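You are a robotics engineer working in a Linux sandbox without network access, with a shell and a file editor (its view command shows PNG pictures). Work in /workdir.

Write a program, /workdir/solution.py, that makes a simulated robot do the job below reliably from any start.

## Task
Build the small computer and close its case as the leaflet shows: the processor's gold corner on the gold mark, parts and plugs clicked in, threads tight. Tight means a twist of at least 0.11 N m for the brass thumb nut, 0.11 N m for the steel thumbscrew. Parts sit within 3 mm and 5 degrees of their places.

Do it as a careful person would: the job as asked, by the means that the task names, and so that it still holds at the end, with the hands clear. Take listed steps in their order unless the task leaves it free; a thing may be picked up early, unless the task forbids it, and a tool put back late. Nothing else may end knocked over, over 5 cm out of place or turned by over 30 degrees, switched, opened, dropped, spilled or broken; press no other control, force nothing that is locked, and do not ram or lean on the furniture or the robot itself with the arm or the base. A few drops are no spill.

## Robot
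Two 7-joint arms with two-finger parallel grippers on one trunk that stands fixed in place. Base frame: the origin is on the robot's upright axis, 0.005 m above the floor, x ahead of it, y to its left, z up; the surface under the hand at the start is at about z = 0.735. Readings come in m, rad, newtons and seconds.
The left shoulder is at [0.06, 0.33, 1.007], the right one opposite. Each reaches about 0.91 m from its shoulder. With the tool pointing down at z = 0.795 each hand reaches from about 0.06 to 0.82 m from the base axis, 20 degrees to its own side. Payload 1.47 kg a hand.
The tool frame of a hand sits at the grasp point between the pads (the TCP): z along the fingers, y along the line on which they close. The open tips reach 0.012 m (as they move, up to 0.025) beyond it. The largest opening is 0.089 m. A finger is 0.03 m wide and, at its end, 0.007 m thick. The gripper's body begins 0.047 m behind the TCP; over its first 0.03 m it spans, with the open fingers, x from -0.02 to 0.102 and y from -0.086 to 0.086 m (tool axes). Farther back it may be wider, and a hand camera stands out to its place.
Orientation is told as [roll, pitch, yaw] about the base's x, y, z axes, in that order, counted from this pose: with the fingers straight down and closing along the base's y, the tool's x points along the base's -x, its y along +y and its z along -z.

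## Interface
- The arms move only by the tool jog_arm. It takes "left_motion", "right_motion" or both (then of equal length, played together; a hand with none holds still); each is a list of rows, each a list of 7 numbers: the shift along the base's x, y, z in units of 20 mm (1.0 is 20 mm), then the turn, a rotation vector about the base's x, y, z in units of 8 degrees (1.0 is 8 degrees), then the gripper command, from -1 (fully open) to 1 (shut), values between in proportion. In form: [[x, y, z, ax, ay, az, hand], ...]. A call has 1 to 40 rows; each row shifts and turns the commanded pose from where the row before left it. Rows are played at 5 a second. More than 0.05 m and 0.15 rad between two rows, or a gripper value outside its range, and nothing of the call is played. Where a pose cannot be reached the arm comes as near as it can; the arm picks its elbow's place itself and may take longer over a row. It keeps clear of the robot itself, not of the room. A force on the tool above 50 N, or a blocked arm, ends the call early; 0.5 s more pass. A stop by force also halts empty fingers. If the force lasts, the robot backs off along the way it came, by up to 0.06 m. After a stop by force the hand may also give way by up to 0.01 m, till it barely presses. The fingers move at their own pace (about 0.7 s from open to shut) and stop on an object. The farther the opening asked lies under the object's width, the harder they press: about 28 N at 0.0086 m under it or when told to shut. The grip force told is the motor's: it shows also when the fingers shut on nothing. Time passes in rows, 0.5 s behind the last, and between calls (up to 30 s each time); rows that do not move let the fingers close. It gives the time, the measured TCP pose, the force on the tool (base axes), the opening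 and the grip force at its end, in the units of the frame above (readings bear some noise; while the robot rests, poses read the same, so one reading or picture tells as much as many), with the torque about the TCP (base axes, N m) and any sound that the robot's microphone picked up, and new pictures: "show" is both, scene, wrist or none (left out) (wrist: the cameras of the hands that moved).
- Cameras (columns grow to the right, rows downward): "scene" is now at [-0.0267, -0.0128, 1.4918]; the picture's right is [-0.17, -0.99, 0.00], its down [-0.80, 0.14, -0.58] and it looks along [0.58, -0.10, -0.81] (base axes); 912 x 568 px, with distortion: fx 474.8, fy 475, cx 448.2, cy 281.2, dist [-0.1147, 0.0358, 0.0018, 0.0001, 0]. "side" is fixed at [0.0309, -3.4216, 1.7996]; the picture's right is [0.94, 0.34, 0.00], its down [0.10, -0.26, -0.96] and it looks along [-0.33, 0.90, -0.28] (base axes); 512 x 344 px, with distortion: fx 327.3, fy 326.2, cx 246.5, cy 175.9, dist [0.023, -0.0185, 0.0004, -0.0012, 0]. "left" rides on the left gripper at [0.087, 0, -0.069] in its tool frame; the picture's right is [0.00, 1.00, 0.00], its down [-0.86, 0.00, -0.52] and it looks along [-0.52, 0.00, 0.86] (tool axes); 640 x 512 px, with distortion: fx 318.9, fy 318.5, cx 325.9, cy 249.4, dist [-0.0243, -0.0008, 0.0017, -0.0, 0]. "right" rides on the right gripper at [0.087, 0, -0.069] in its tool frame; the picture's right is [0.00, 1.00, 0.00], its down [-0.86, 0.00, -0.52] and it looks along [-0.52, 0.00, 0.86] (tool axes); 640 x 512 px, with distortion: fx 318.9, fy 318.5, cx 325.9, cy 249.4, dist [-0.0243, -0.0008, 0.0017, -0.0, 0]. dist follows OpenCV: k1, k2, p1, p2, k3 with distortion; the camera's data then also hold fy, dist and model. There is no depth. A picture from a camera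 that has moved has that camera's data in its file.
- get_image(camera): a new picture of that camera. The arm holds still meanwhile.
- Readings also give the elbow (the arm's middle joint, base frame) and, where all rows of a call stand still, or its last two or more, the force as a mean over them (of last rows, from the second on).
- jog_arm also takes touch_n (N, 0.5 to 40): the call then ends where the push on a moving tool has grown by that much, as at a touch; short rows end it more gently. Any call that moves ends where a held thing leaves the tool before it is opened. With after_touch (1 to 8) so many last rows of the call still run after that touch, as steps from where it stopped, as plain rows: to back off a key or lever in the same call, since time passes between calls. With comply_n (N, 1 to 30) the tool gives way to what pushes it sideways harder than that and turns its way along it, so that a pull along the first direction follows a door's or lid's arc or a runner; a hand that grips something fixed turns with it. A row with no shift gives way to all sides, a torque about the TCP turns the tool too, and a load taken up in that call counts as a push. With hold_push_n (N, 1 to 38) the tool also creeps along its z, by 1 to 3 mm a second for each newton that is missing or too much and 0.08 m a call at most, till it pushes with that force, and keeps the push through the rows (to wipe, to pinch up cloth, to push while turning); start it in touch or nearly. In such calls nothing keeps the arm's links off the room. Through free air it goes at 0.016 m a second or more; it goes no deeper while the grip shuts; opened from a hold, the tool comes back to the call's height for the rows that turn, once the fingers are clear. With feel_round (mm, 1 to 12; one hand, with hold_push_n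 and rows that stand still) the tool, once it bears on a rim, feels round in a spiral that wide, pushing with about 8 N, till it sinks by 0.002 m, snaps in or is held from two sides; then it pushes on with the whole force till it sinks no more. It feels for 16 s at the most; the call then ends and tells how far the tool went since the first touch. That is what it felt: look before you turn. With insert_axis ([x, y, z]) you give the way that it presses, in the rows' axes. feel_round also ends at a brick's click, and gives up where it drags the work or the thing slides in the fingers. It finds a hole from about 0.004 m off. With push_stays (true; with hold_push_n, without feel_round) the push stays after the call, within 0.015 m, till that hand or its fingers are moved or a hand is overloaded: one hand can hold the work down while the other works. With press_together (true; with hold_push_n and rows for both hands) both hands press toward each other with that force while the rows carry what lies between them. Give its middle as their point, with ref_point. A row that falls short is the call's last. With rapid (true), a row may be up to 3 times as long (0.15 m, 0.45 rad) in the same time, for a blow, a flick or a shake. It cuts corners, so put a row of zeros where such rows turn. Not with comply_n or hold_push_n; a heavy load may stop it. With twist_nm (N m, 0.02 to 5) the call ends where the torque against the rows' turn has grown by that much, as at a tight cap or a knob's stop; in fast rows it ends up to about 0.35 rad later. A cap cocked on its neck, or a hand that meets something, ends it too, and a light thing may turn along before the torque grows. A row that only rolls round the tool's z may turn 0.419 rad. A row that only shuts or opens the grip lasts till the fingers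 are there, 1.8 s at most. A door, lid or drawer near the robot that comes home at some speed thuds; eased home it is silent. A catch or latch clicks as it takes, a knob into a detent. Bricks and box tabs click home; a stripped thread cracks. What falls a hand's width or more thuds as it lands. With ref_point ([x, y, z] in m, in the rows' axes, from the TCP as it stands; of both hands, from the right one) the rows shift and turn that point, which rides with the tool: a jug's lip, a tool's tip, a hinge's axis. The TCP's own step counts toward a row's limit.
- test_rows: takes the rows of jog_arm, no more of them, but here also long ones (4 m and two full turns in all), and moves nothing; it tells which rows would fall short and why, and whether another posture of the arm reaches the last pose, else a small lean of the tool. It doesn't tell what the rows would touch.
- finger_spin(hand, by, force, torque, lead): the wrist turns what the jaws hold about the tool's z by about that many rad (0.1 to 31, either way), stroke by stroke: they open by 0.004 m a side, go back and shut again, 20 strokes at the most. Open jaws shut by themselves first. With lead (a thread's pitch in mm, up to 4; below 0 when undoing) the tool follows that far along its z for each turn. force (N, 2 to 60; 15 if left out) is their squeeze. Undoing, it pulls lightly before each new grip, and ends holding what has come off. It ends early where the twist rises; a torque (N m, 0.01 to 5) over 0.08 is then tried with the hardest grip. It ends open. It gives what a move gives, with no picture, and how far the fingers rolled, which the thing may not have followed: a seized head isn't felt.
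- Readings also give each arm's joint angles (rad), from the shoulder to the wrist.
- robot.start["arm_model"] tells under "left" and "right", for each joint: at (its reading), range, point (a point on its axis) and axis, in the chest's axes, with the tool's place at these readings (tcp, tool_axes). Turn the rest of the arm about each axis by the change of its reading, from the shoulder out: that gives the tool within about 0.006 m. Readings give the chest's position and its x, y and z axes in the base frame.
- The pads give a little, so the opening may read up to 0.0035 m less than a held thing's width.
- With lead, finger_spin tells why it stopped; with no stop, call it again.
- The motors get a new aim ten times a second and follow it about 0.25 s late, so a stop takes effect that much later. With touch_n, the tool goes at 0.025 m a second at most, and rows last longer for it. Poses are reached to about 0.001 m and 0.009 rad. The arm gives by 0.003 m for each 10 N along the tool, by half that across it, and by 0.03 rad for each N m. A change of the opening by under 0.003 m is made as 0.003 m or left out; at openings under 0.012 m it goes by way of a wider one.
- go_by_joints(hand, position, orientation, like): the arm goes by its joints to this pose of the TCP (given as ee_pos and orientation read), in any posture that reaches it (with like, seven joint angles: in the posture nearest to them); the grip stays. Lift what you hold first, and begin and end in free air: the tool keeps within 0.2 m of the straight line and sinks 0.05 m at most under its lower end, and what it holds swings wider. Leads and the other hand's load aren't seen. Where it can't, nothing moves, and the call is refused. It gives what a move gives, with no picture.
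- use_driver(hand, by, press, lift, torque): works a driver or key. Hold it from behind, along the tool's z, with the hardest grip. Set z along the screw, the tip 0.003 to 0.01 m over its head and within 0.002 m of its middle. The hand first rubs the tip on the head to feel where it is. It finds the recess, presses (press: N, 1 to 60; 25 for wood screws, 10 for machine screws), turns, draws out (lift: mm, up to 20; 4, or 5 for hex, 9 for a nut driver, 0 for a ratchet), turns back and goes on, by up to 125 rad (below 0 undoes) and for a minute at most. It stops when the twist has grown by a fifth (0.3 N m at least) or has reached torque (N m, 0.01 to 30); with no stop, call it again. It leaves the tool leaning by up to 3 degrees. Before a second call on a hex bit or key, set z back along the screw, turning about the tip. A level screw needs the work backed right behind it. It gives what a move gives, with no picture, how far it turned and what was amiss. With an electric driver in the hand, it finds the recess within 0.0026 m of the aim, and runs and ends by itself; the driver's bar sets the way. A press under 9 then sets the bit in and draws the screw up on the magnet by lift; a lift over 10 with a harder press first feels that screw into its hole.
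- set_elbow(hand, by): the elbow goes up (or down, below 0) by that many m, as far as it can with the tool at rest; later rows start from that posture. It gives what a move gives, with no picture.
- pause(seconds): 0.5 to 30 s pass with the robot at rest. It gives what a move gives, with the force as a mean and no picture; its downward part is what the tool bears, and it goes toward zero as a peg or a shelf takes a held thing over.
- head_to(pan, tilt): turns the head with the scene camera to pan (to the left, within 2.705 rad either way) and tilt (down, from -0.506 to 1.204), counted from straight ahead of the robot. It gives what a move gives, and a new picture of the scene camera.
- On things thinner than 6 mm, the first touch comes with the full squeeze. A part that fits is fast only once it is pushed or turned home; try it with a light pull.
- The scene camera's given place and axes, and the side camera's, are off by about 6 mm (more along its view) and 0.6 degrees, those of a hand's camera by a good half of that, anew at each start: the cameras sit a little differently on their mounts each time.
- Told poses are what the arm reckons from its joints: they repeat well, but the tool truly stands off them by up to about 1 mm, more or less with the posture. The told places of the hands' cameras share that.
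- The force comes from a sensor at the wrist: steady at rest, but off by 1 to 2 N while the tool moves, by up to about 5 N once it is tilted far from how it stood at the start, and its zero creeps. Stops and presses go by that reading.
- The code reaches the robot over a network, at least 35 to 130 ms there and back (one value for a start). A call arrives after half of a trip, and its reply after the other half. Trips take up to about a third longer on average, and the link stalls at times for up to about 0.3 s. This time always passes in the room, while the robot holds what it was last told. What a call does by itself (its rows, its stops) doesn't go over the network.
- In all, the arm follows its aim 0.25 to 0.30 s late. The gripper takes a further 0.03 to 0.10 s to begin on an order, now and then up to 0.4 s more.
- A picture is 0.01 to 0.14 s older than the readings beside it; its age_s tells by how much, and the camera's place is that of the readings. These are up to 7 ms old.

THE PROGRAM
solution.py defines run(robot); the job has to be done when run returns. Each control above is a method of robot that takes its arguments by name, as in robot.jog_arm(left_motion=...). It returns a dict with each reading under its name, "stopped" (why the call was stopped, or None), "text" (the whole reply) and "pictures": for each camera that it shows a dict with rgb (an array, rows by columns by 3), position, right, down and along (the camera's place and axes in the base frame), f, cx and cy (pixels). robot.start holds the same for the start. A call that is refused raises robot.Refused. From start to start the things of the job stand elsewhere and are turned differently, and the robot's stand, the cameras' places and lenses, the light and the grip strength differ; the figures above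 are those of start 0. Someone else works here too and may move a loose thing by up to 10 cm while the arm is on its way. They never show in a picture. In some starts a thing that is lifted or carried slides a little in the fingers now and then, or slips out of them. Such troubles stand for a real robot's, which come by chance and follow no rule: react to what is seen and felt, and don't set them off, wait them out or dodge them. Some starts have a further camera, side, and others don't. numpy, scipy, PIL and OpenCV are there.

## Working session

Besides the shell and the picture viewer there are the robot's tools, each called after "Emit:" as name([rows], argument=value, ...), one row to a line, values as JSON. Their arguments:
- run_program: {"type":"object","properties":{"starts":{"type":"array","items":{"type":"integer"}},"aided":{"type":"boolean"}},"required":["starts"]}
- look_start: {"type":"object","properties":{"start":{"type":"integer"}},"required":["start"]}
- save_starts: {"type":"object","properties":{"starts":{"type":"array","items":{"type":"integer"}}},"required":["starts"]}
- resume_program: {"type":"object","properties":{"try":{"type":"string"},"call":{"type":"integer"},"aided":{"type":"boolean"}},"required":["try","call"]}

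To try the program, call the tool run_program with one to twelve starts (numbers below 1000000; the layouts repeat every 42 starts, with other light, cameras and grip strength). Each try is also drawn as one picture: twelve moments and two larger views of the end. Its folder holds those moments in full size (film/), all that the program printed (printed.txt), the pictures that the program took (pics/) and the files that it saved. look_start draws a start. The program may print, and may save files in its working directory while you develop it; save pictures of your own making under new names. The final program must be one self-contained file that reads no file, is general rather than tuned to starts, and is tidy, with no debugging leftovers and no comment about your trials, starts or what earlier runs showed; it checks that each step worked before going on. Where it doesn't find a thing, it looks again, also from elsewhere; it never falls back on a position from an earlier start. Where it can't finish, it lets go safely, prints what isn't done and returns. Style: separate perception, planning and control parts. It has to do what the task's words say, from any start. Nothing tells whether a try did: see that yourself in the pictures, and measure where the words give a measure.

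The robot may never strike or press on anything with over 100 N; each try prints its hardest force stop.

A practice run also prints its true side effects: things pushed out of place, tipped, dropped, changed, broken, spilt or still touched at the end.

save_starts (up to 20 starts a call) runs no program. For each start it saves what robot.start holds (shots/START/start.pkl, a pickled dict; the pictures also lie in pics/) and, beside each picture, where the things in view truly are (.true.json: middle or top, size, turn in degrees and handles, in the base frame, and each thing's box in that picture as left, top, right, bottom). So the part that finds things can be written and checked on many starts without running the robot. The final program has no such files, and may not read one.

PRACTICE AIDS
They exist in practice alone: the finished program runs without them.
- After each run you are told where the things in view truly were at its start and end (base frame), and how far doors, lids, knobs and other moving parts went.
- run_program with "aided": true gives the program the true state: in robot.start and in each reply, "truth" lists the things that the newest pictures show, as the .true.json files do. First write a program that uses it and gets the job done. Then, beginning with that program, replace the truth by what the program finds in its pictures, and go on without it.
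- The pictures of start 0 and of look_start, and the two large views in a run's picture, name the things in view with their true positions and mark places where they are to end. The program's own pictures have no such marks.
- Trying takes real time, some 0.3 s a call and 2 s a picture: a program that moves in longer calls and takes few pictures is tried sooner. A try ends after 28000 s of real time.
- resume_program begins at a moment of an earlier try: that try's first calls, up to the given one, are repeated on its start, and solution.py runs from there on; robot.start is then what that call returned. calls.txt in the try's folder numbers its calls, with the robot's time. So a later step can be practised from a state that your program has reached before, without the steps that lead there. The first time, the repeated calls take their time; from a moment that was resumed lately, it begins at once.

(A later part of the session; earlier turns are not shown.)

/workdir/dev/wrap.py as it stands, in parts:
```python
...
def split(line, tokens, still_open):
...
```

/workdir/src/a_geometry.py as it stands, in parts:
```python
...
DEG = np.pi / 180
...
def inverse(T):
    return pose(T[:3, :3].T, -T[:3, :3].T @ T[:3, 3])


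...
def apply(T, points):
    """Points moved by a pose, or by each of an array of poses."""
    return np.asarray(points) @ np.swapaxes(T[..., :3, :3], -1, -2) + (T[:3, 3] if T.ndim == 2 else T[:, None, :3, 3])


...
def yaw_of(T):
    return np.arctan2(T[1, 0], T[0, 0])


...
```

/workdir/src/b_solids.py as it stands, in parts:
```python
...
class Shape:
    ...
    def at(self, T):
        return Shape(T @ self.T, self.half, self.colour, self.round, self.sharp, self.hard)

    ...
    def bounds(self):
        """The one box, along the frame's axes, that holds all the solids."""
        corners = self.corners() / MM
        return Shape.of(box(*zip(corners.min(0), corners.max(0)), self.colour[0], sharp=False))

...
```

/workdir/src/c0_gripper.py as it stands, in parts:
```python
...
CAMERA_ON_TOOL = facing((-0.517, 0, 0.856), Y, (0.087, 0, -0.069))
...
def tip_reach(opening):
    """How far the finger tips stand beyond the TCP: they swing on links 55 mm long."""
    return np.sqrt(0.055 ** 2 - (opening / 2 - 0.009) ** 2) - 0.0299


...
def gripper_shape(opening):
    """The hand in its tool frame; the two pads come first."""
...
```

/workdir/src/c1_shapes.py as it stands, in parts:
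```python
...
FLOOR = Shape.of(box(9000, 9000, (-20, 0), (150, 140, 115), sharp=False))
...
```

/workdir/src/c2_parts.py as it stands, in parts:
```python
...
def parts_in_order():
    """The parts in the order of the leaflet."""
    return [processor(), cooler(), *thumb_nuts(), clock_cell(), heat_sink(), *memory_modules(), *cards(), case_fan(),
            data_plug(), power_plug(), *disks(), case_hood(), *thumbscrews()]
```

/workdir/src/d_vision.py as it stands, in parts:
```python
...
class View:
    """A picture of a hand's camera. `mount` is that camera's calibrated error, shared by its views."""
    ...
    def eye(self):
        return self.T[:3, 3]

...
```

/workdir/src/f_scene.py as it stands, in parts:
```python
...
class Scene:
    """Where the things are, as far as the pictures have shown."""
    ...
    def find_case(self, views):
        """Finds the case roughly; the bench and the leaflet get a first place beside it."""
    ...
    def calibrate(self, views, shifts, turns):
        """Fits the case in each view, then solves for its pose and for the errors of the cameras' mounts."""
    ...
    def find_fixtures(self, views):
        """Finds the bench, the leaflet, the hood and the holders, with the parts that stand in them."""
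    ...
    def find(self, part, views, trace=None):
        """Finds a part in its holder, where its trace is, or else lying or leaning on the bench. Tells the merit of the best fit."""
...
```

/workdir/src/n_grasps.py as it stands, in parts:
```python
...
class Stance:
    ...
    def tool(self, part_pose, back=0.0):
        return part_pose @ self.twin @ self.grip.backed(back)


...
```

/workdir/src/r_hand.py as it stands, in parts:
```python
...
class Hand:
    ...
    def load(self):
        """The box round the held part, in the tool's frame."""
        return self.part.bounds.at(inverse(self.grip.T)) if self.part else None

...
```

View /workdir/runs/040_start33/film.png

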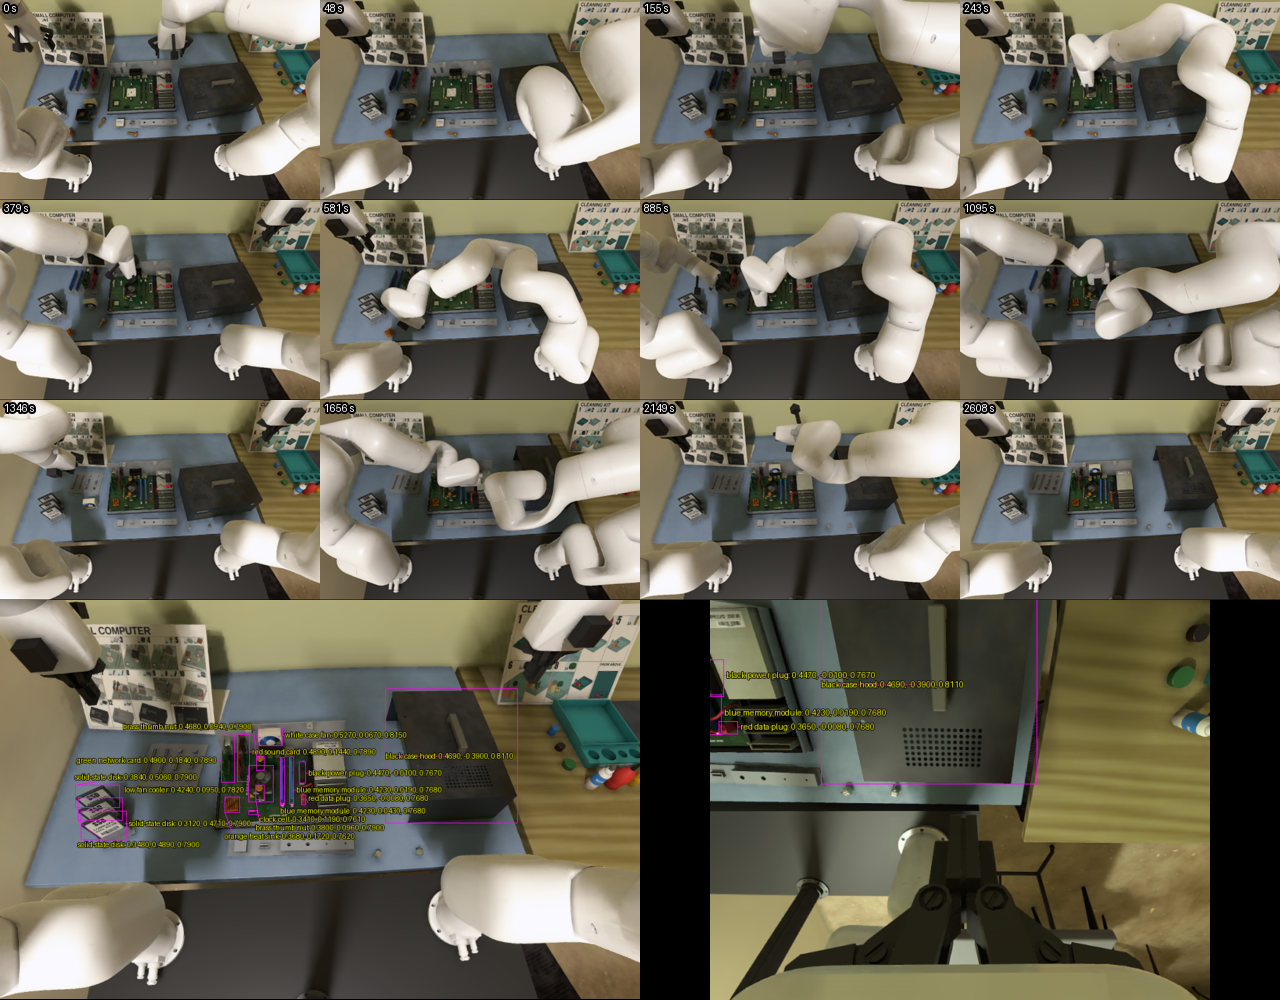

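View /workdir/runs/040_start35/film.png

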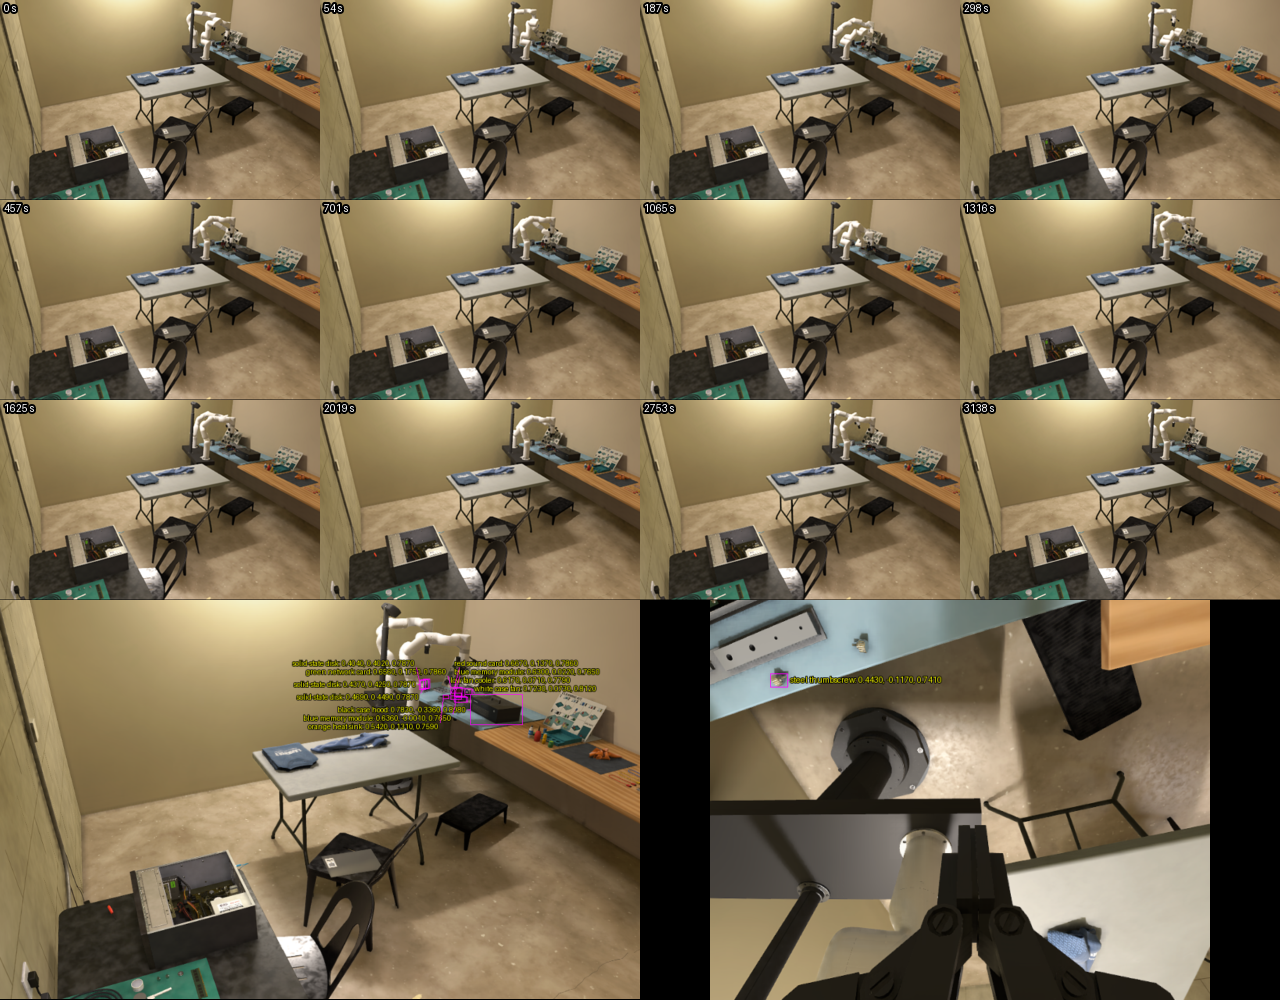

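View /workdir/runs/040_start37/film.png

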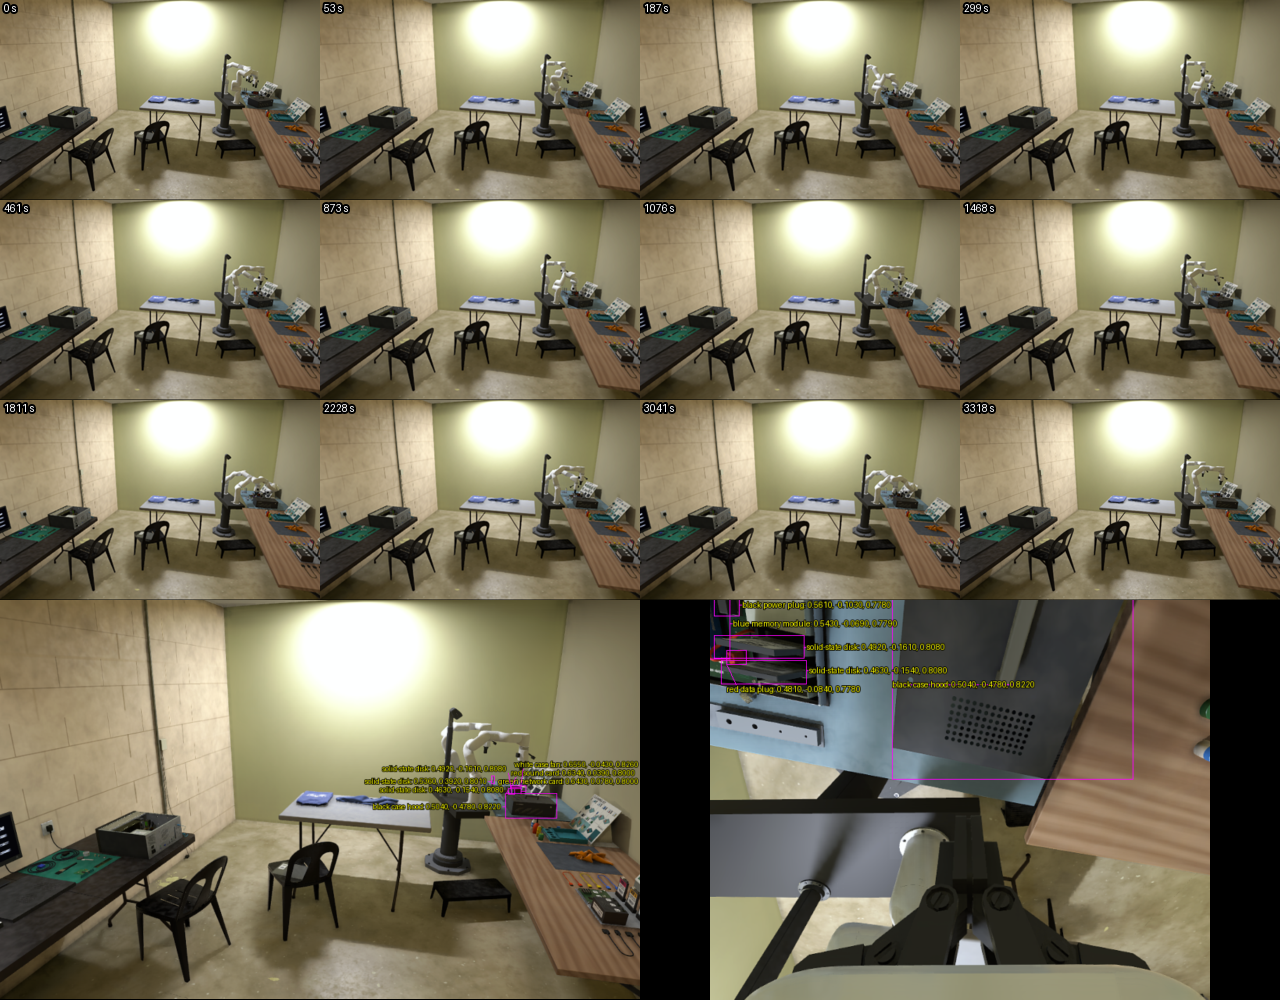

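```bash
cd /workdir && sed -n 290,410p src/s_skills.py; cat runs/040_start33/pics/975_left.json; sed -n 1,75p src/d_vision.py
```

```text
            log("  pick", hand.side, [*part.grips, *part.spare_grips, stance.grip].index(stance.grip), "cost %.2f width %.1f open %.1f" % (stance.cost, stance.grip.width * 1e3, stance.opening * 1e3), pp(T))  #DEV
            self.take_overview(hand, part)
            self.rise(hand)
            hand.set_opening(stance.opening)
            self.go(hand, backward(T, APPROACH), T, *stance.later)
            views = [self.look(hand)]
            part.astray = self.scene.follow_resting(part, views) <= least_support * (not part.home)
            if not part.astray:
                self.scene.orient(part, views)
            if not part.astray and np.all(np.less(gap(planned, part.T), (leeway, 0.15))):
                self.grasp(stance, part)
                self.overview.lifted, self.planner.graze = True, 0.0
                self.lift(hand, 0.01 if stance.later else 0.03)
                return stance
        raise Failed(f"it could not be told where the {part.name} lies")

    def lay_down(self, hand):
        """Lowers the held part until it touches, and lets it go."""
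        hand.touch(-Z * 0.25, 2.5, 0.008)
        hand.let_go(min(hand.grip.width + 0.014, WIDEST))
        hand.jog([backward(hand.aim, APPROACH)], touch_n=7)

    def set_aside(self, hand):
        """Lays the held part down in a free place on the bench, a plug in its berth, or else where it is."""
        part, planner, case = hand.part, self.planner, self.scene.case.T
        if planner.is_free(part):
            self.rise(hand)
            T = planner.free_place(hand)
            if T is not None:
                self.go(hand, shift(z=0.015) @ T @ hand.grip.T, T @ hand.grip.T)
        elif part.has_lead:
            is_away = gap(part.T, case @ part.berth)[0] > 0.03
            way = planner.carrying(part, part.T, case @ part.meeting) if is_away else []
            way += [shift(z=0.008) @ case @ part.berth] * planner.can_lay(hand, case @ part.berth)
            hand.jog([T @ hand.grip.T for T in way], touch_n=LEAD_PULL)
        log("  set aside", pp(hand.T))  #DEV
        self.lay_down(hand)
        part.astray, part.origin = True, part.origin if part.engaged else None

    def drag(self, part):
        """Drags a loose part toward the open, with the finger tips pressed lightly on its top."""
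        stance = self.planner.dragging(part)
        if stance:
            hand, T = stance.hand, stance.tool(part.T)
            step = (stance.later[0] - T)[:3, 3]
            log("  nudge", hand.side, pp(T), step * 1e3)  #DEV
            self.rise(hand)
            hand.set_opening(0)
            self.go(hand, backward(T, 0.02), T, *stance.later)
            zero = hand.force
            if hand.touch(T[:3, 2] * 0.026, 2.5, 0.01):
                hand.bear_down(4, zero)
                hand.touch(step, 12, 0.02)
                part.T = shift(*step) @ part.T
            hand.jog([backward(hand.aim, APPROACH)], touch_n=7)

    def draw_case(self):
        """Slides the case a little toward the robot, by its front wall."""
        hand, case = self.hands[1], self.scene.case
        T, self.case_drawn, self.overview = case.T @ CASE_GRIP.T, True, Overview()
        log("  draw case")  #DEV
        self.rise(hand)
        hand.set_opening(0.014)
        self.go(hand, backward(T, 0.035), T)
        self.look_at_case(hand)
        if not hand.touch((T - hand.aim)[:3, 3], 6, 0.02):
            hand.set_opening(0)
            hand.jog([case.T @ shift(x=-CASE_DRAW) @ CASE_GRIP.T], pace=0.02)
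            hand.ease()
            self.scene.move(case, case.T @ shift(x=(hand.T - T)[:3, 3] @ case.T[:3, 0]))
            hand.set_opening(0.014)
        hand.glide(backward(hand.aim, APPROACH))
        self.scene.follow(case, self.view_case(hand), (2, 2, 0), (0, 0, 0.7))

    def locate(self, part):
        """Makes sure of where a part lies, and draws the case off it if it is caught behind that."""
        hood = self.scene.hood
        if part.T is None or part.astray:
            self.search(part)
        if self.scene.is_behind_case(part) and not (self.case_drawn or hood.seated):
            if self.planner.picking_cost(part, hood.T) > DESPERATE_COST:
                self.draw_case()

    def move_hood_from(self, part):
        """Moves the hood if it stands over a part or too close to it."""
        planner, hood = self.planner, self.scene.hood
        if not hood.seated and HOOD_BULK.at(hood.T).distance(part.centre) < 0.12:
            cost = planner.picking_cost(part, hood.T)
            if cost > CRAMPED_COST - 1 and cost > planner.picking_cost(part, shift(y=-1) @ hood.T) + 1:
                stance = self.pick(hood, lambda: planner.hood_removal(part))
                stance.hand.glide(*stance.later, pace=0.08)
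                self.lay_down(stance.hand)

    def move_from_case(self, screw):
        """Sets a screw aside if it would be hard to get at beside the closed case."""
        planner, hood = self.planner, self.scene.hood
        now, later = (planner.picking_cost(screw, T) for T in (hood.T, self.scene.case.T @ hood.seat))
        if later > SET_ASIDE_COST + 1 and now <= later + 1 or later > max(CRAMPED_COST, now + 1):
            any_grip = dict.fromkeys(planner.costs_to_seat(screw), 0)
            self.set_aside(self.pick(screw, lambda: planner.picking(screw, any_grip)).hand)

    def make_room(self, part):
        """Clears the way to a part. Before the hood goes on, that is tried for the screws."""
        if part is not self.scene.hood:
            self.locate(self.scene.hood)
            self.locate(part)
            self.move_hood_from(part)
        elif part.attempts < 0.7 * ATTEMPTS:
            for screw in self.scene.parts[-2:]:
                self.locate(screw)
                self.move_from_case(screw)

    def see_held(self, hand, views):
        """Finds how the part sits in the fingers, if the views show that."""
        if self.scene.stands_out(hand.part):
            self.scene.follow_held(hand.part, views, hand.T @ shift(z=0.015))
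        self.scene.orient(hand.part, views)
        hand.grip = Grip(inverse(hand.part.T) @ hand.T, hand.grip.width)

    def hand_over(self, giver, costs):
        """Passes the held part to the other hand, or sets it aside if that cannot take it."""
{"position": [0.4938, -0.0087, 0.9081], "right": [-0.0197, -0.9998, 0.0002], "down": [-0.986, 0.0194, 0.1659], "along": [-0.1659, 0.0031, -0.9861], "f": 318.9, "cx": 325.9, "cy": 249.4, "fy": 318.5, "dist": [-0.0243, -0.0008, 0.0017, -0.0, 0], "model": "radial", "age_s": 0.033}# ======================================================================================
# Perception: pictures, and fitting shapes to the edges in them
# ======================================================================================

LUMA = np.array([0.3, 0.5, 0.2], np.float32)


class View:
    """A picture of a hand's camera. `mount` is that camera's calibrated error, shared by its views."""

    def __init__(self, picture, mount, blinds, joints=None):
        self.rgb = np.ascontiguousarray(picture["rgb"], np.uint8)
        axes = np.array([picture["right"], picture["down"], picture["along"]]).T
        self.told = pose(Rotation.from_matrix(axes).as_matrix(), picture["position"])
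        self.K = np.array([[picture["f"], 0, picture["cx"]],
                           [0, picture.get("fy", picture["f"]), picture["cy"]],
                           [0, 0, 1]])
        self.dist = np.array(picture.get("dist", np.zeros(5)), float)
        self.mount, self.blinds, self.joints = mount, blinds, joints
        self.touch = None  # where the finger tips were, if they touched the board meanwhile

    @classmethod
    def imagined(cls, T):
        """A blank view from a camera pose, for telling what would be in sight."""
        blank = dict(zip(("right", "down", "along", "position"), T[:3].T), rgb=np.zeros((512, 640, 3), np.uint8), f=320, cx=320, cy=256)
        return cls(blank, np.eye(4), FLOOR[:0])

    @property
    def T(self):
        return self.told @ self.mount

    @property
    def eye(self):
        return self.T[:3, 3]

    def correct(self, change):
        self.told, self.blinds = change @ self.told, self.blinds.at(change)

    def project(self, points):
        local = apply(inverse(self.T), points)
        x, y = np.moveaxis(np.clip(local[..., :2] / np.maximum(local[..., 2:], 1e-4), -1.6, 1.6), -1, 0)
        k1, k2, p1, p2 = self.dist[:4]
        r2 = x * x + y * y
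        bulge = 1 + k1 * r2 + k2 * r2 * r2
        return np.stack([self.K[0, 0] * (x * bulge + 2 * p1 * x * y + p2 * (r2 + 2 * x * x)) + self.K[0, 2],
                         self.K[1, 1] * (y * bulge + p1 * (r2 + 2 * y * y) + 2 * p2 * x * y) + self.K[1, 2]], -1)

    def shows(self, pixels, border=3):
        return np.all((pixels >= border) & (pixels < np.array(self.rgb.shape[1::-1]) - 1 - border), -1)

    def sample(self, pixels):
        """Colours at a two-dimensional array of pixels."""
        low, high = np.maximum(pixels.min((0, 1)) - 3, 0).astype(int), (pixels.max((0, 1)) + 4).astype(int)
        smooth = cv2.GaussianBlur(self.rgb[low[1]:high[1], low[0]:high[0]].astype(np.float32), (0, 0), 0.6)
        return cv2.remap(smooth, (pixels - low).astype(np.float32), None, cv2.INTER_LINEAR, borderMode=cv2.BORDER_REPLICATE)


class Edges:
    """The edges of a placed shape that one view shows, with the change of colour expected across each."""
    STEP = 0.5

    def __init__(self, view, shape, scenery, spacing):
        eye, focal = view.eye, view.K[0, 0]
        points, tangents, owners = shape.outline(eye, spacing / focal)
        keep = view.shows(view.project(points)) & (np.abs(np.sum(unit(points - eye) * tangents, 1)) < 0.95)
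        points, tangents, owners = points[keep], tangents[keep], owners[keep]
        depth = np.linalg.norm(points - eye, axis=1)
        rays = unit(points - eye)
        across = unit(np.cross(rays, tangents))
        world = Shape.join([shape, scenery, view.blinds])
        distance, index, normal = (a.reshape(2, len(points), *a.shape[1:]) for a in
                                   world.cast(eye, np.concatenate([rays + s * across / focal for s in (-0.2, 0.2)])))
        colour = world.colour[index] * (0.62 + 0.38 * normal[..., 2:])
        contrast = 2 * (colour[1] - colour[0]) / (colour.sum(0) + 40) * (index.min(0) >= 0)[:, None]
        keep = ((distance.min(0) > depth * (1 - 3 / focal)) & (index == owners).any(0)
```

```bash
cd /workdir && cat src/r_hand.py | sed -n 1,189p; cat src/c2_parts.py | sed -n 1,222p
```

```text
# ======================================================================================
# Control: the hands, and the skills built from their moves
# ======================================================================================

TOOL_DOWN = pose(np.diag([-1.0, 1.0, -1.0]))


def orientation_of(T):
    """A tool pose's roll, pitch and yaw as the robot counts them. Where they are not unique, any of them will do."""
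    with warnings.catch_warnings():
        warnings.simplefilter("ignore")
        return Rotation.from_matrix((T @ TOOL_DOWN)[:3, :3]).as_euler("xyz")


class Failed(Exception):
    """A step did not work out."""


class Blocked(Failed):
    """A hand did not get through."""


class Refusal(Blocked):
    """The robot would not make a move."""


class Stuck(Exception):
    """A hand cannot get free, so the arms must not move any more."""


class Hand:
    """One arm with its gripper and camera. Both hands share the robot's latest readings."""

    def __init__(self, robot, side, readings):
        self.robot, self.side, self.readings = robot, side, readings
        chest = pose(Rotation.from_matrix(np.array(readings["chest axes"]).T).as_matrix(), readings["chest position"])
        self.kinematics = Kinematics(robot.start["arm_model"][side], chest)
        self.mount, self.error = np.eye(4), np.eye(4)
        self.aim, self.opening = self.T, self.width
        self.part, self.grip, self.fumbles = None, None, 0
        self.clicked, self.at_lead = False, False
        self.trail, self.refusals = collections.deque(maxlen=8), []

    def _reading(self, name):
        return np.array(self.readings[f"{self.side}_{name}"], float)

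    @property
    def T(self):
        told = pose(Rotation.from_euler("xyz", self._reading("orientation")).as_matrix(), self._reading("ee_pos"))
        return self.error @ told @ TOOL_DOWN

    @property
    def joints(self):
        return self._reading("joint angles")

    @property
    def force(self):
        return self._reading("force")

    @property
    def width(self):
        return float(np.clip(self._reading("width"), 0, WIDEST))

    @property
    def load(self):
        """The box round the held part, in the tool's frame."""
        return self.part.bounds.at(inverse(self.grip.T)) if self.part else None

    @property
    def placed(self):
        return gripper_shape(self.width + bool(self.part) * MM).at(self.T)

    def correct(self, change):
        """Takes in by how much the tool truly stands off its reading; that holds until the arm swings elsewhere."""
        self.error, self.aim = rigid(change @ self.error), rigid(change @ self.aim)
        if self.part:
            self.part.T = self.T @ inverse(self.grip.T)

    def _call(self, control, aim=None, **arguments):
        """Runs a control. The robot goes on from `aim`, or from where the tool is if the call ended early."""
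        try:
            reply = getattr(self.robot, control)(**arguments)
        except self.robot.Refused as refusal:
            log("REFUSED", self.side, control, self.joints, {k: np.array(v) for k, v in arguments.items()}, self.readings["left_joint angles"], self.readings["right_joint angles"])  #DEV
            raise Refusal(f"the robot refused a move: {refusal}") from refusal
        self.readings.update(reply)
        reply["short"] = bool(reply["stopped"]) or any("out of reach" in name for name in reply)
        self.aim = self.T if aim is None or reply["short"] else aim
        if self.part:
            self.part.T = self.T @ inverse(self.grip.T)
        heard = str(reply.get("heard"))
        self.clicked = heard.rfind("snap") > heard.rfind("pop") or self.clicked and "pop" not in heard
        log_call(self, control, aim, arguments, reply)  #DEV
        if self.part and self.width < 0.5 * MM:
            self.part.astray, self.part = True, None
            raise Failed("it slipped out of the fingers")
        if self.part and self.at_lead and self.width < self.grip.width - 1.8 * MM:
            self.grip, self.fumbles = Grip(shift(z=0.02) @ self.grip.T, self.width), np.inf
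            raise Failed("the fingers have slid from the plug onto its lead")
        if self.part and self.width < self.grip.width - 6 * MM:
            self.grip, self.fumbles = Grip(self.grip.T, self.width), np.inf
            raise Failed("it has twisted in the fingers")
        return reply

    def jog(self, targets, pace=0.2, rest=1, **options):
        """Moves straight through the poses at a pace in m/s, then rests for some rows."""
        grip, rows, before = float(np.clip(1 - self.opening / (WIDEST / 2), -1, 1)), [], self.aim
        for T in targets:
            step = step_between(before, T)
            count = int(np.ceil(max(np.linalg.norm(step[:3]) / (0.2 * pace), np.linalg.norm(step[3:]) / 0.12, 1e-6)))
            rows += [[*(step / count / np.repeat((0.02, 8 * DEG), 3)).tolist(), grip]] * count
            before = T
        rows += [[0.0] * 6 + [grip]] * rest
        for first in range(0, len(rows), 40):
            reply = self._call("jog_arm", before, **{f"{self.side}_motion": rows[first:first + 40]}, **options)
            if reply["short"]:
                break
        return reply

    def glide(self, *targets, **options):
        """Moves straight through free air."""
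        if self.jog(targets, **options)["short"]:
            raise Blocked(f"the {self.side} hand was stopped on its way")

    def swing(self, *route, halvings=4):
        """Goes through postures by the joints. With a load the robot refuses some wide swings; those are made in halves."""
        for joints in route:
            self.correct(inverse(self.error))
            start, T = self.joints, self.kinematics.forward(joints)[0][0]
            try:
                if self._call("go_by_joints", T, hand=self.side, position=T[:3, 3].tolist(),
                              orientation=orientation_of(T).tolist(), like=joints.tolist())["short"]:
                    raise Blocked(f"the {self.side} arm was stopped on its way")
                self.trail.append(start)
            except Refusal:
                if not halvings:
                    self.refusals.append(start + 0.3 * unit(joints - start))
                    raise
                self.swing((start + joints) / 2, joints, halvings=halvings - 1)

    def travel(self, plan):
        """Takes the route that `plan` gives, and a new one from where the robot refuses it. Tells whether there was one."""
        self.refusals = []
        while route := plan():
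            try:
                self.swing(*route)
                return True
            except Refusal:
                if len(self.refusals) > 4:
                    raise
        return False

    def touch(self, step, force, pace):
        """Goes on by a step, up to a touch; tells whether there was one."""
        return self.jog([shift(*step) @ self.aim], pace, touch_n=force)["short"]

    def loaded(self, T, force):
        """The aim at which the springy arm stands at a pose with that much more force on the tool."""
        return stepped(T, -self.kinematics.give(self.joints) @ force)

    def wiggle(self, T, radius):
        """Circles round a pose, out to a radius and back, while pressing down lightly."""
        ways = [min(1, 3 * share, 3 - 3 * share) * bearing(1080 * share) for share in np.linspace(0, 1, 25)]
        self.jog([self.loaded(shift(*radius * way) @ T, 3.5 * Z - 1.5 * way) for way in ways], rest=2)

    def bear_down(self, force, zero):
        """Presses straight down with about that force."""
        if self.jog([self.loaded(self.aim, force * Z + zero - self.force)], pace=0.02, rest=2)["stopped"] and not self.clicked:
            raise Blocked(f"the {self.side} hand was jolted as it pressed")

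    def ease(self):
        """Takes all force off without moving."""
        self.jog([self.T], pace=0.04, rest=2)

    def set_opening(self, opening):
        if abs(opening - self.opening) > MM:
            self.opening = opening
            self.jog([])

    def let_go(self, opening):
        self.part = None
        self.set_opening(opening)

    def look(self, partner):
        picture = self.robot.get_image(camera=self.side)["pictures"][self.side]
        view = View(picture, self.mount, Shape.join([self.placed, partner.placed]), self.joints)
        view.told = self.error @ view.told
        save_view(view, self)  #DEV
        return view
@dataclass(eq=False)
class Grip:
    """A pose of the tool in a part's frame, the width between the pads, and the side that the tool slants in from."""
    T: np.ndarray
    width: float
    cost: float = 0.0
    slant: tuple = (0, 0, 0)

    def backed(self, distance):
        return shift(*distance * unit(self.slant - self.T[:3, 2])) @ self.T


@dataclass(eq=False)
class Thing:
    name: str
    shape: Shape
    tilts: tuple = ((0, 0),)     # for each face that it can lie on: the degrees by which it is tipped about x, then y
    twins: tuple = (np.eye(4),)  # the turns that leave it looking the same
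    T: np.ndarray = None

    def __post_init__(self):
        self.bounds = self.shape.bounds()
        hard = HOOD_BULK if self.shape is HOOD else self.shape[self.shape.hard]
        self.bulk = hard if len(hard) < 5 else self.bounds
        self.middle, self.size = self.bounds.centre[0], self.bounds.radius[0]
        self.rests = [self.tipped(*tilt) for tilt in self.tilts]
        self.misses = []  # the poses at which the fingers did not get hold of it

    @property
    def placed(self):
        return self.shape.at(self.T)

    @property
    def centre(self):
        return apply(self.T, self.middle)

    def tipped(self, about_x, about_y):
        """The pose in which it touches a level, with its middle over the origin."""
        T = turn(Y * about_y * DEG) @ turn(X * about_x * DEG) @ shift(*-self.middle)
        return shift(z=-self.shape.at(T).corners()[:, 2].min()) @ T

    def slant(self, T, poses):
        """By how much a pose is tipped against the nearest of some others."""
        return np.arccos(min(1, np.max(np.array(poses)[:, 2, :3] @ np.array(self.twins)[:, :3, :3] @ T[2, :3])))

    def leanings(self):
        """A spread of the poses that it can take only by leaning on something."""
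        poses = list(self.rests)
        for T in itertools.starmap(self.tipped, itertools.product(range(0, 180, 10), range(0, 360, 10))):
            if self.slant(T, poses) > 26 * DEG:
                poses.append(T)
        return poses[len(self.rests):]


@dataclass(eq=False)
class Part(Thing):
    seat: np.ndarray = None      # where it belongs, in the case's frame
    depth: float = 0.0           # how far above its seat it meets the rim
    standoff: float = 0.0        # how far in front of its seat it is brought down, to keep off the rear wall
    drop: float = 0.0            # how far above its seat the fingers may have to let it go
    rest: float = 0.0            # how far above its seat it rests until it is clicked in or screwed down
    most: float = 42             # the hardest push that is tried for its click, in newtons
    threaded: bool = False       # whether it is screwed down
    grips: tuple = ()            # grips that can seat it
    spare_grips: tuple = ()      # grips that can only lift it
    presses: tuple = ()          # ways of setting the finger tips on its top
    home: tuple = None           # the name of the thing that holds it, and its pose there
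    origin: tuple = None         # the home that it was taken from, and may have slipped back into
    berth: np.ndarray = None     # for a plug on its lead: where it can lie, in the case's frame
    meeting: np.ndarray = None   # for a plug: where it changes hands, in the case's frame
    detour: tuple = None         # for a plug: by how many mm its way bends, to clear the case and keep the lead slack
    astray: bool = False         # whether it has left the place where it was last seen
    evidence: tuple = 0          # how much speaks for each of the ways round that only its markings tell apart
    engaged: bool = False        # whether it was found to be on its thread already
    attempts: int = 0
    seated: bool = False

    @property
    def has_lead(self):
        return self.meeting is not None

    @property
    def clicks(self):
        return self.rest > 0 and not self.threaded


def pinch(tips, along, closing, width, cost=0.0, slant=(0, 0, 0)):
    """The two grips, one for each side of the camera, that put the finger tips at a point (mm)."""
    tcp = np.array(tips) * MM - along * tip_reach(width * MM)
    return [Grip(facing(along, side * np.cross(closing, along), tcp), width * MM, cost, slant) for side in (1, -1)]


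def top_pinch(tips, closing, width, slant=(0, 0, 0)):
    """Grips from straight above, and leaning ones that let the arm reach further."""
    ways = [(-Z, 0)] + [(unit(side * np.cross(closing, Z) - Z), 0.4) for side in (-0.4, 0.4)]
    return [grip for along, cost in ways for grip in pinch(tips + (8 + 3 * cost) * Z + 8 * along, along, closing, width, cost, slant)]


def turns(count, axis=Z, height=0):
    return [shift_mm(z=height) @ turn(axis * 2 * np.pi * k / count) @ shift_mm(z=-height) for k in range(count)]


UPRIGHT, OVERTURNED, ON_SIDES = (0, 0), (180, 0), ((90, 0), (-90, 0))
FAN_TURNS = [face @ side for face in turns(2) for side in turns(4, X, 30)]
CELL_TURNS = [face @ side for face in turns(2) for side in turns(12, X, 10)]


def processor():
    by_sides = pinch((0, 0, 1.1), -Z, Y, 38) + pinch((0, 0, 1.1), -Z, X, 38)
    leaning = pinch((11, 0, 6.2), -bearing(180, 20), Y, 38, 3)
    by_corners = [grip for z in (2, 3.5) for azimuth in (45, 135)
                  for grip in pinch((0, 0, z), -Z, bearing(azimuth), 55.5, z)]
    return Part("processor", PROCESSOR, (UPRIGHT, OVERTURNED), home=("tray", shift_mm(z=16)),
                seat=shift_mm(-2.8, 54, 21.7), depth=3.2 * MM, drop=4 * MM, grips=by_sides + leaning + by_corners)


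def cooler():
    return Part("cooler", COOLER, (UPRIGHT, OVERTURNED, (90, 0)), twins=turns(2),
                seat=shift_mm(-3, 53.8, 27), depth=12.2 * MM,
                grips=top_pinch(24 * Z, Y, 58) + pinch((0, 0, 24), -Z, X, 58, 0.3))


def thumb_nuts():
    return [Part(f"{name} thumb nut", NUT, ((0, 82.7), OVERTURNED), twins=turns(12),
                 seat=shift_mm(x, y, 29.7), depth=10.9 * MM, rest=5 * MM, threaded=True,
                 grips=pinch((0, 0, 39.5), -Z, Y, 18) + pinch((6.5, 0, 43), -bearing(180, 15), Y, 18, 1),
                 spare_grips=(pinch((3, 0, 18), X, Y, 8) + pinch((2.5, 0, 2), bearing(0, 97.3), Y, 8, 0.3)
                              + pinch((5, 0, 52), X, Y, 18, 0.3)))
            for name, (x, y) in zip(("rear", "front"), STUD_PLACES)]


def clock_cell():
    return Part("clock cell", CELL, ((0, 90),), twins=turns(2), home=("tray", shift_mm(0, -57, 4)),
                seat=shift_mm(-86, 77, 15.5), depth=8.2 * MM, rest=3.5 * MM, most=27,
                grips=pinch((0, 0, 11.5), -Z, X, 3.2) + pinch((0, 0, 15), -Z, X, 3.2, 1),
                spare_grips=pinch((1.6, 0, -2), X, Y, 20, 1))


def heat_sink():
    return Part("heat sink", HEAT_SINK, (UPRIGHT, OVERTURNED, (90, 0), (0, 90)), twins=turns(2),
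                seat=shift_mm(-60, 130, 17), depth=3.3 * MM, rest=1.5 * MM,
                grips=[grip for aside in (0, 12) for way in (Y, X)
                       for grip in pinch(8 * Z + aside * np.cross(way, Z), -Z, way, 32, aside / 6)],
                presses=pinch((0, 0, 19.7), -Z, X, 0))


def memory_modules():
    return [Part(f"{name} memory module", MEMORY, (*ON_SIDES, OVERTURNED),
                 home=("card holder", shift_mm(0, place, 4.5)), evidence=(30, 0, 0, 0),
                 seat=shift_mm(-2.9, y + 0.25, 15.3), depth=18.2 * MM, rest=3.7 * MM,
                 grips=top_pinch(19 * Z, Y, 6.8), presses=pinch((0, 0, 34), -Z, X, 0) + pinch((0, 0, 34), -Z, Y, 0))
            for name, y, place in (("left", 2, 25), ("right", -22, 63))]


def cards():
    return [Part(f"{name} card", shape, ((90, -8.7), (-90, -0.7), (0, 90)),
                 home=("card holder", shift_mm(0, place, 4.5)),
                 seat=shift_mm(62, y, 16), depth=8.3 * MM, rest=1.5 * MM, standoff=10 * MM,
                 grips=[grip for x, z, lean in ((-2, 48, 0), (0, 49, 14), (2, 50, 25))
                        for grip in pinch((x, 0, z), -bearing(180, lean), Y, 1.6, lean / 10)],
                 spare_grips=pinch((-30, 0, 30), X, Y, 1.6, 0.5), presses=pinch((-2, 0, 64.3), -Z, X, 0))
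            for name, shape, y, place in (("sound", SOUND_CARD, 111, -60), ("network", NETWORK_CARD, 151, -14))]


def case_fan():
    return Part("case fan", FAN, ((0, -90), UPRIGHT),
                seat=shift_mm(99.7, 28, 50), depth=24 * MM, rest=1.5 * MM, standoff=8 * MM,
                grips=[grip for x, z, lean in ((-13, 45, 5), (-11, 43, 17), (-9, 42, 30))
                       for grip in pinch((x, 0, z), -bearing(180, lean), Y, 60, lean / 60)],
                spare_grips=[Grip(way @ grip.T, grip.width)
                             for way in FAN_TURNS for grip in pinch((-2, 0, 24), -X, Y, 60)],
                presses=pinch((-4, 0, 60), -Z, Y, 0) + pinch((-3, 0, 61), -bearing(180, 10), X, 0))


def plug(name, shape, socket, berth, meeting, detour, **ways_to_hold):
    """A plug that lies on the power supply; the places are in mm."""
    berth = shift_mm(*berth) @ turn(X * -90 * DEG)
    return Part(name, shape, ON_SIDES, home=("case", berth), berth=berth,
                meeting=shift_mm(*meeting) @ turn(X * -55 * DEG), detour=detour,
                seat=shift_mm(*socket, 17.3), depth=9.4 * MM, rest=3.7 * MM, **ways_to_hold)


def data_plug():
    return plug("data plug", DATA_PLUG, (-60, -50), (6.5, -159, 49.3), (-54, -115, 67), (12, 0, 1),
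                grips=top_pinch((-10, 0, 19), Y, 8.3, -0.7 * X),
                spare_grips=pinch((0, 2.2, 0), Y, X, 15.7) + pinch((0, -0.8, 2), Y, X, 15.7, 4))


def power_plug():
    deep, shallow = (top_pinch((-4, 0, z), Y, 10.6, -0.7 * X) for z in (14.5, 17))
    return plug("power plug", POWER_PLUG, (22.2, -48.6), (57, -159, 50.7), (20, -115, 62), (2, 0, 7),
                grips=deep[:2] + shallow[2:],
                spare_grips=(pinch((31, 3.3, 14.6), Y, Z, 29.3)
                             + pinch((33, 1.8, 14.6), unit(Y + 0.14 * X), Z, 29.3, 2.5)))


def disks():
    return [Part(f"{name} disk", DISK, ((0, 90),), twins=turns(2), home=("disk holder", shift_mm(place, 0, 5)),
                 seat=shift_mm(x, y, 11.8), depth=36.2 * MM, rest=1.5 * MM,
                 grips=top_pinch(78 * Z, X, 7), presses=pinch((0, 0, 100), -Z, Y, 0))
            for name, (x, y), place in zip(("rear", "middle", "front"), BAY_PLACES, (-40, 0, 40))]


def case_hood():
    return Part("hood", HOOD, seat=shift_mm(2, 2, 5), depth=118 * MM, grips=top_pinch((-10, 0, 128), X, 17.4))


def thumbscrews():
    bites = (0, 13.5, 0, 0), (0, 17.3, 0, 0.2), (0, 18.5, 0, 0.8), (6.5, 18, 26, 1), (6.5, 20.5, 26, 1.5)
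    return [Part(f"{name} thumbscrew", SCREW, ((0, 90), (0, 59), OVERTURNED), twins=turns(12),
                 seat=shift_mm(x, y, 115), depth=8.3 * MM, rest=3.9 * MM, threaded=True,
                 grips=[grip for x, z, lean, cost in bites
                        for grip in pinch((x, 0, z), -bearing(180, lean), Y, 18, cost)],
                 spare_grips=(pinch((6, 0, 0.3), X, Y, 18) + pinch((4, 0, 26), X, Y, 18) + pinch((0, 0, 7), Z, Y, 3.5)
                              + pinch((4, 0, -8.7), X, Y, 3.5) + pinch((10, 0, 20), bearing(0, 121), Y, 18)))
            for name, (x, y) in zip(("left", "right"), SCREW_PLACES)]


def parts_in_order():
    """The parts in the order of the leaflet."""
    return [processor(), cooler(), *thumb_nuts(), clock_cell(), heat_sink(), *memory_modules(), *cards(), case_fan(),
            data_plug(), power_plug(), *disks(), case_hood(), *thumbscrews()]
```

```bash
cd /workdir && cat > dev/pics.py <<'E'
import json
def pic_list(run):
    return sorted((int(os.path.basename(f).split('_')[0]),os.path.basename(f).split('_')[1][:-4]) for f in glob.glob(f'/workdir/runs/{run}/pics/*.png') if not os.path.basename(f).startswith('000'))
def pic_view(run,n,side,mounts,width=0):
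    b=f'/workdir/runs/{run}/pics/{n:03d}_{side}'; d=json.load(open(b+'.json')); d['rgb']=cv2.imread(b+'.png')[...,::-1]
    v=View(d,mounts[side],FLOOR[:0]); v.tool=v.told@inverse(CAMERA_ON_TOOL); v.blinds=gripper_shape(width).at(v.tool); v.n,v.side,v.name=n,side,f'{n}_{side}'; return v
def resurvey(run,parts=False):
    global note_fit
    note_fit=lambda *a:None
    M={'left':np.eye(4),'right':np.eye(4)}; L=pic_list(run); S=Scene(parts_in_order()); V=[pic_view(run,*a,M) for a in L[:26]]
    k=next(i for i in range(4) if S.find_case([V[i]]))
    touch=[i for i,v in enumerate(V) if v.tool[2,3]<S.level+0.06][:2]
    views=V[k+1:touch[0]]; S.calibrate(views,(7,7,8),(.3,.3,2)); S.find_fixtures(views)
    for i in touch: V[i].touch=apply(V[i].tool,Z*tip_reach(0))
    S.calibrate(views+[V[i] for i in touch],1.5,0.2)
    if parts:
        for p in sorted(S.parts,key=lambda p:-np.prod(p.bounds.half)):
            if p.T is None: S.find(p,views)
    pickle.dump((M,[t.T for t in S.things]),open(f'/tmp/{run}.pkl','wb')); return S,M,views
def reload(run,upto=None):
    global note_fit
    note_fit=lambda *a:None
    M,F=pickle.load(open(f'/tmp/{run}.pkl','rb')); S=Scene(parts_in_order())
    for t,T in zip(S.things,F): t.T=T
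    for p in S.parts:
        if upto is None or upto in p.name: break
        p.T=S.case.T@p.seat; p.seated=True; p.home=('case',p.seat)
    return S,M,p
E
cat > /tmp/a.py <<'E'
exec(open('/workdir/dev/lab.py').read()); exec(open('/workdir/dev/pics.py').read())
S,M,V=resurvey(sys.argv[1],sys.argv[1].endswith('35'))
for t in S.things[:6]+[S.hood]: print(t.name,t.T[:3,3]*1e3,yaw_of(t.T)/DEG-90)
E
export OMP_NUM_THREADS=1; (python3 /tmp/a.py 040_start33 > /tmp/a33.out 2>&1; python3 /tmp/a.py 040_start37 > /tmp/a37.out 2>&1) & python3 /tmp/a.py 040_start35 > /tmp/a35.out 2>&1; wait; cut -c1-230 /tmp/a33.out; for s in 35 37; do grep -E "search (hood|disk|card)" /tmp/a$s.out | cut -c1-150; tail -7 /tmp/a$s.out; done
```

```text
find_case 0.75 1293 [425.   42.9 734.9   0.    0.2  -1.4]
calibrate 17 [0.78 0.79 0.74 0.76 0.8  0.74 0.7  0.75 0.78 0.3  0.6  0.68 0.65 0.71 0.73 0.6  0.64 0.63] touch [] rms 0.72 [ 2.05 -2.04 -0.43  0.18 -0.17  6.92  1.49  0.67 -0.07  4.75  0.37 -7.56  1.21  4.54 -4.83 -1.77  1.09  4.8
  swept [([383, -342], 0.31), ([384, -340], 0.29), ([450, -512], 0.04)]
search hood (0.72 s0.72 c0.71 p0.00 n5919 [ 383. -341.  810.]) (0.72 s0.72 c0.71 p0.00 n5920 [ 383. -341.  810.]) (0.11 s0.11 c0.69 p0.00 n4685 [ 383. -341.  810.])
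  swept [([730, 438], 0.28)]
search leaflet (0.44 s0.57 c0.48 p0.00 n332 [731. 438. 863.])
  swept [([254, 26], 0.33)]
search tray (0.64 s0.60 c0.77 p0.00 n1199 [254.  27. 743.])
  swept [([311, 473], 0.15)]
search disk holder (0.35 s0.39 c0.61 p0.00 n1419 [313. 472. 749.])
  swept [([524, 358], 0.21)]
search card holder (0.30 s0.45 c0.36 p0.00 n1343 [525. 358. 747.])
calibrate 19 [0.77 0.79 0.74 0.76 0.79 0.74 0.7  0.75 0.77 0.22 0.62 0.74 0.72 0.72 0.73 0.67 0.7  0.69 0.59 0.64] touch [-1.43 -0.1 ] rms 0.82 [-0.    0.12 -0.54  0.2  -0.11  0.31  1.51  1.05  0.3   5.47 -0.07 -8.    1.31  4.01 -
case [426.98  40.95 733.95] -90.96023233411964
bench [195.75 688.31 734.13] -90.61262387674513
leaflet [656.16 449.59 734.17] -98.75559112883641
tray [259.6  149.33 733.97] -92.5082279781917
card holder [525.27 361.37 734.18] -97.00731301506572
disk holder [312.37 471.89 734.22] -64.23252587654571
hood [ 383.6  -340.86  733.77] -85.15651712771674
search hood (0.79 s0.73 c0.77 p0.00 n6195 [ 784. -337.  808.]) (0.79 s0.73 c0.77 p0.00 n6195 [ 784. -337.  808.]) (0.79 s0.73 c0.77 p0.00 n6195 [ 784.
search disk holder (0.54 s0.57 c0.65 p0.00 n1382 [437. 425. 747.])
search card holder (0.43 s0.53 c0.50 p0.00 n1077 [621. 418. 745.])
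case [633.75  20.26 731.92] -75.35119084021865
bench [236.65 583.41 731.73] -75.37718778252909
leaflet [747.77 393.2  731.99] -72.11944774431855
tray [446.81  63.29 731.86] -74.42883882985556
card holder [620.05 421.21 732.  ] -71.53179398914165
disk holder [437.34 425.46 731.85] -53.971527332961685
hood [ 783.93 -336.65  731.99] -79.8390629324672
search hood (0.67 s0.62 c0.79 p0.00 n4383 [ 441. -432.  822.]) (0.67 s0.62 c0.79 p0.00 n4383 [ 441. -432.  822.]) (0.07 s0.07 c0.75 p0.00 n4311 [ 441.
search disk holder (0.53 s0.60 c0.57 p0.00 n1225 [497. 402. 761.])
search card holder (0.38 s0.47 c0.50 p0.00 n1034 [692. 282. 759.])
case [551.51 -48.76 745.41] -102.97079564435418
bench [460.5  634.41 745.54] -102.97489551873736
leaflet [816.5  173.77 745.57] -89.81610959800692
tray [405.88 106.85 745.47] -102.97397051515415
card holder [693.41 285.3  745.54] -106.72960764223716
disk holder [497.49 402.52 745.55] -105.19344689264143
hood [ 441.16 -431.67  745.12] 19.063854002930753
```

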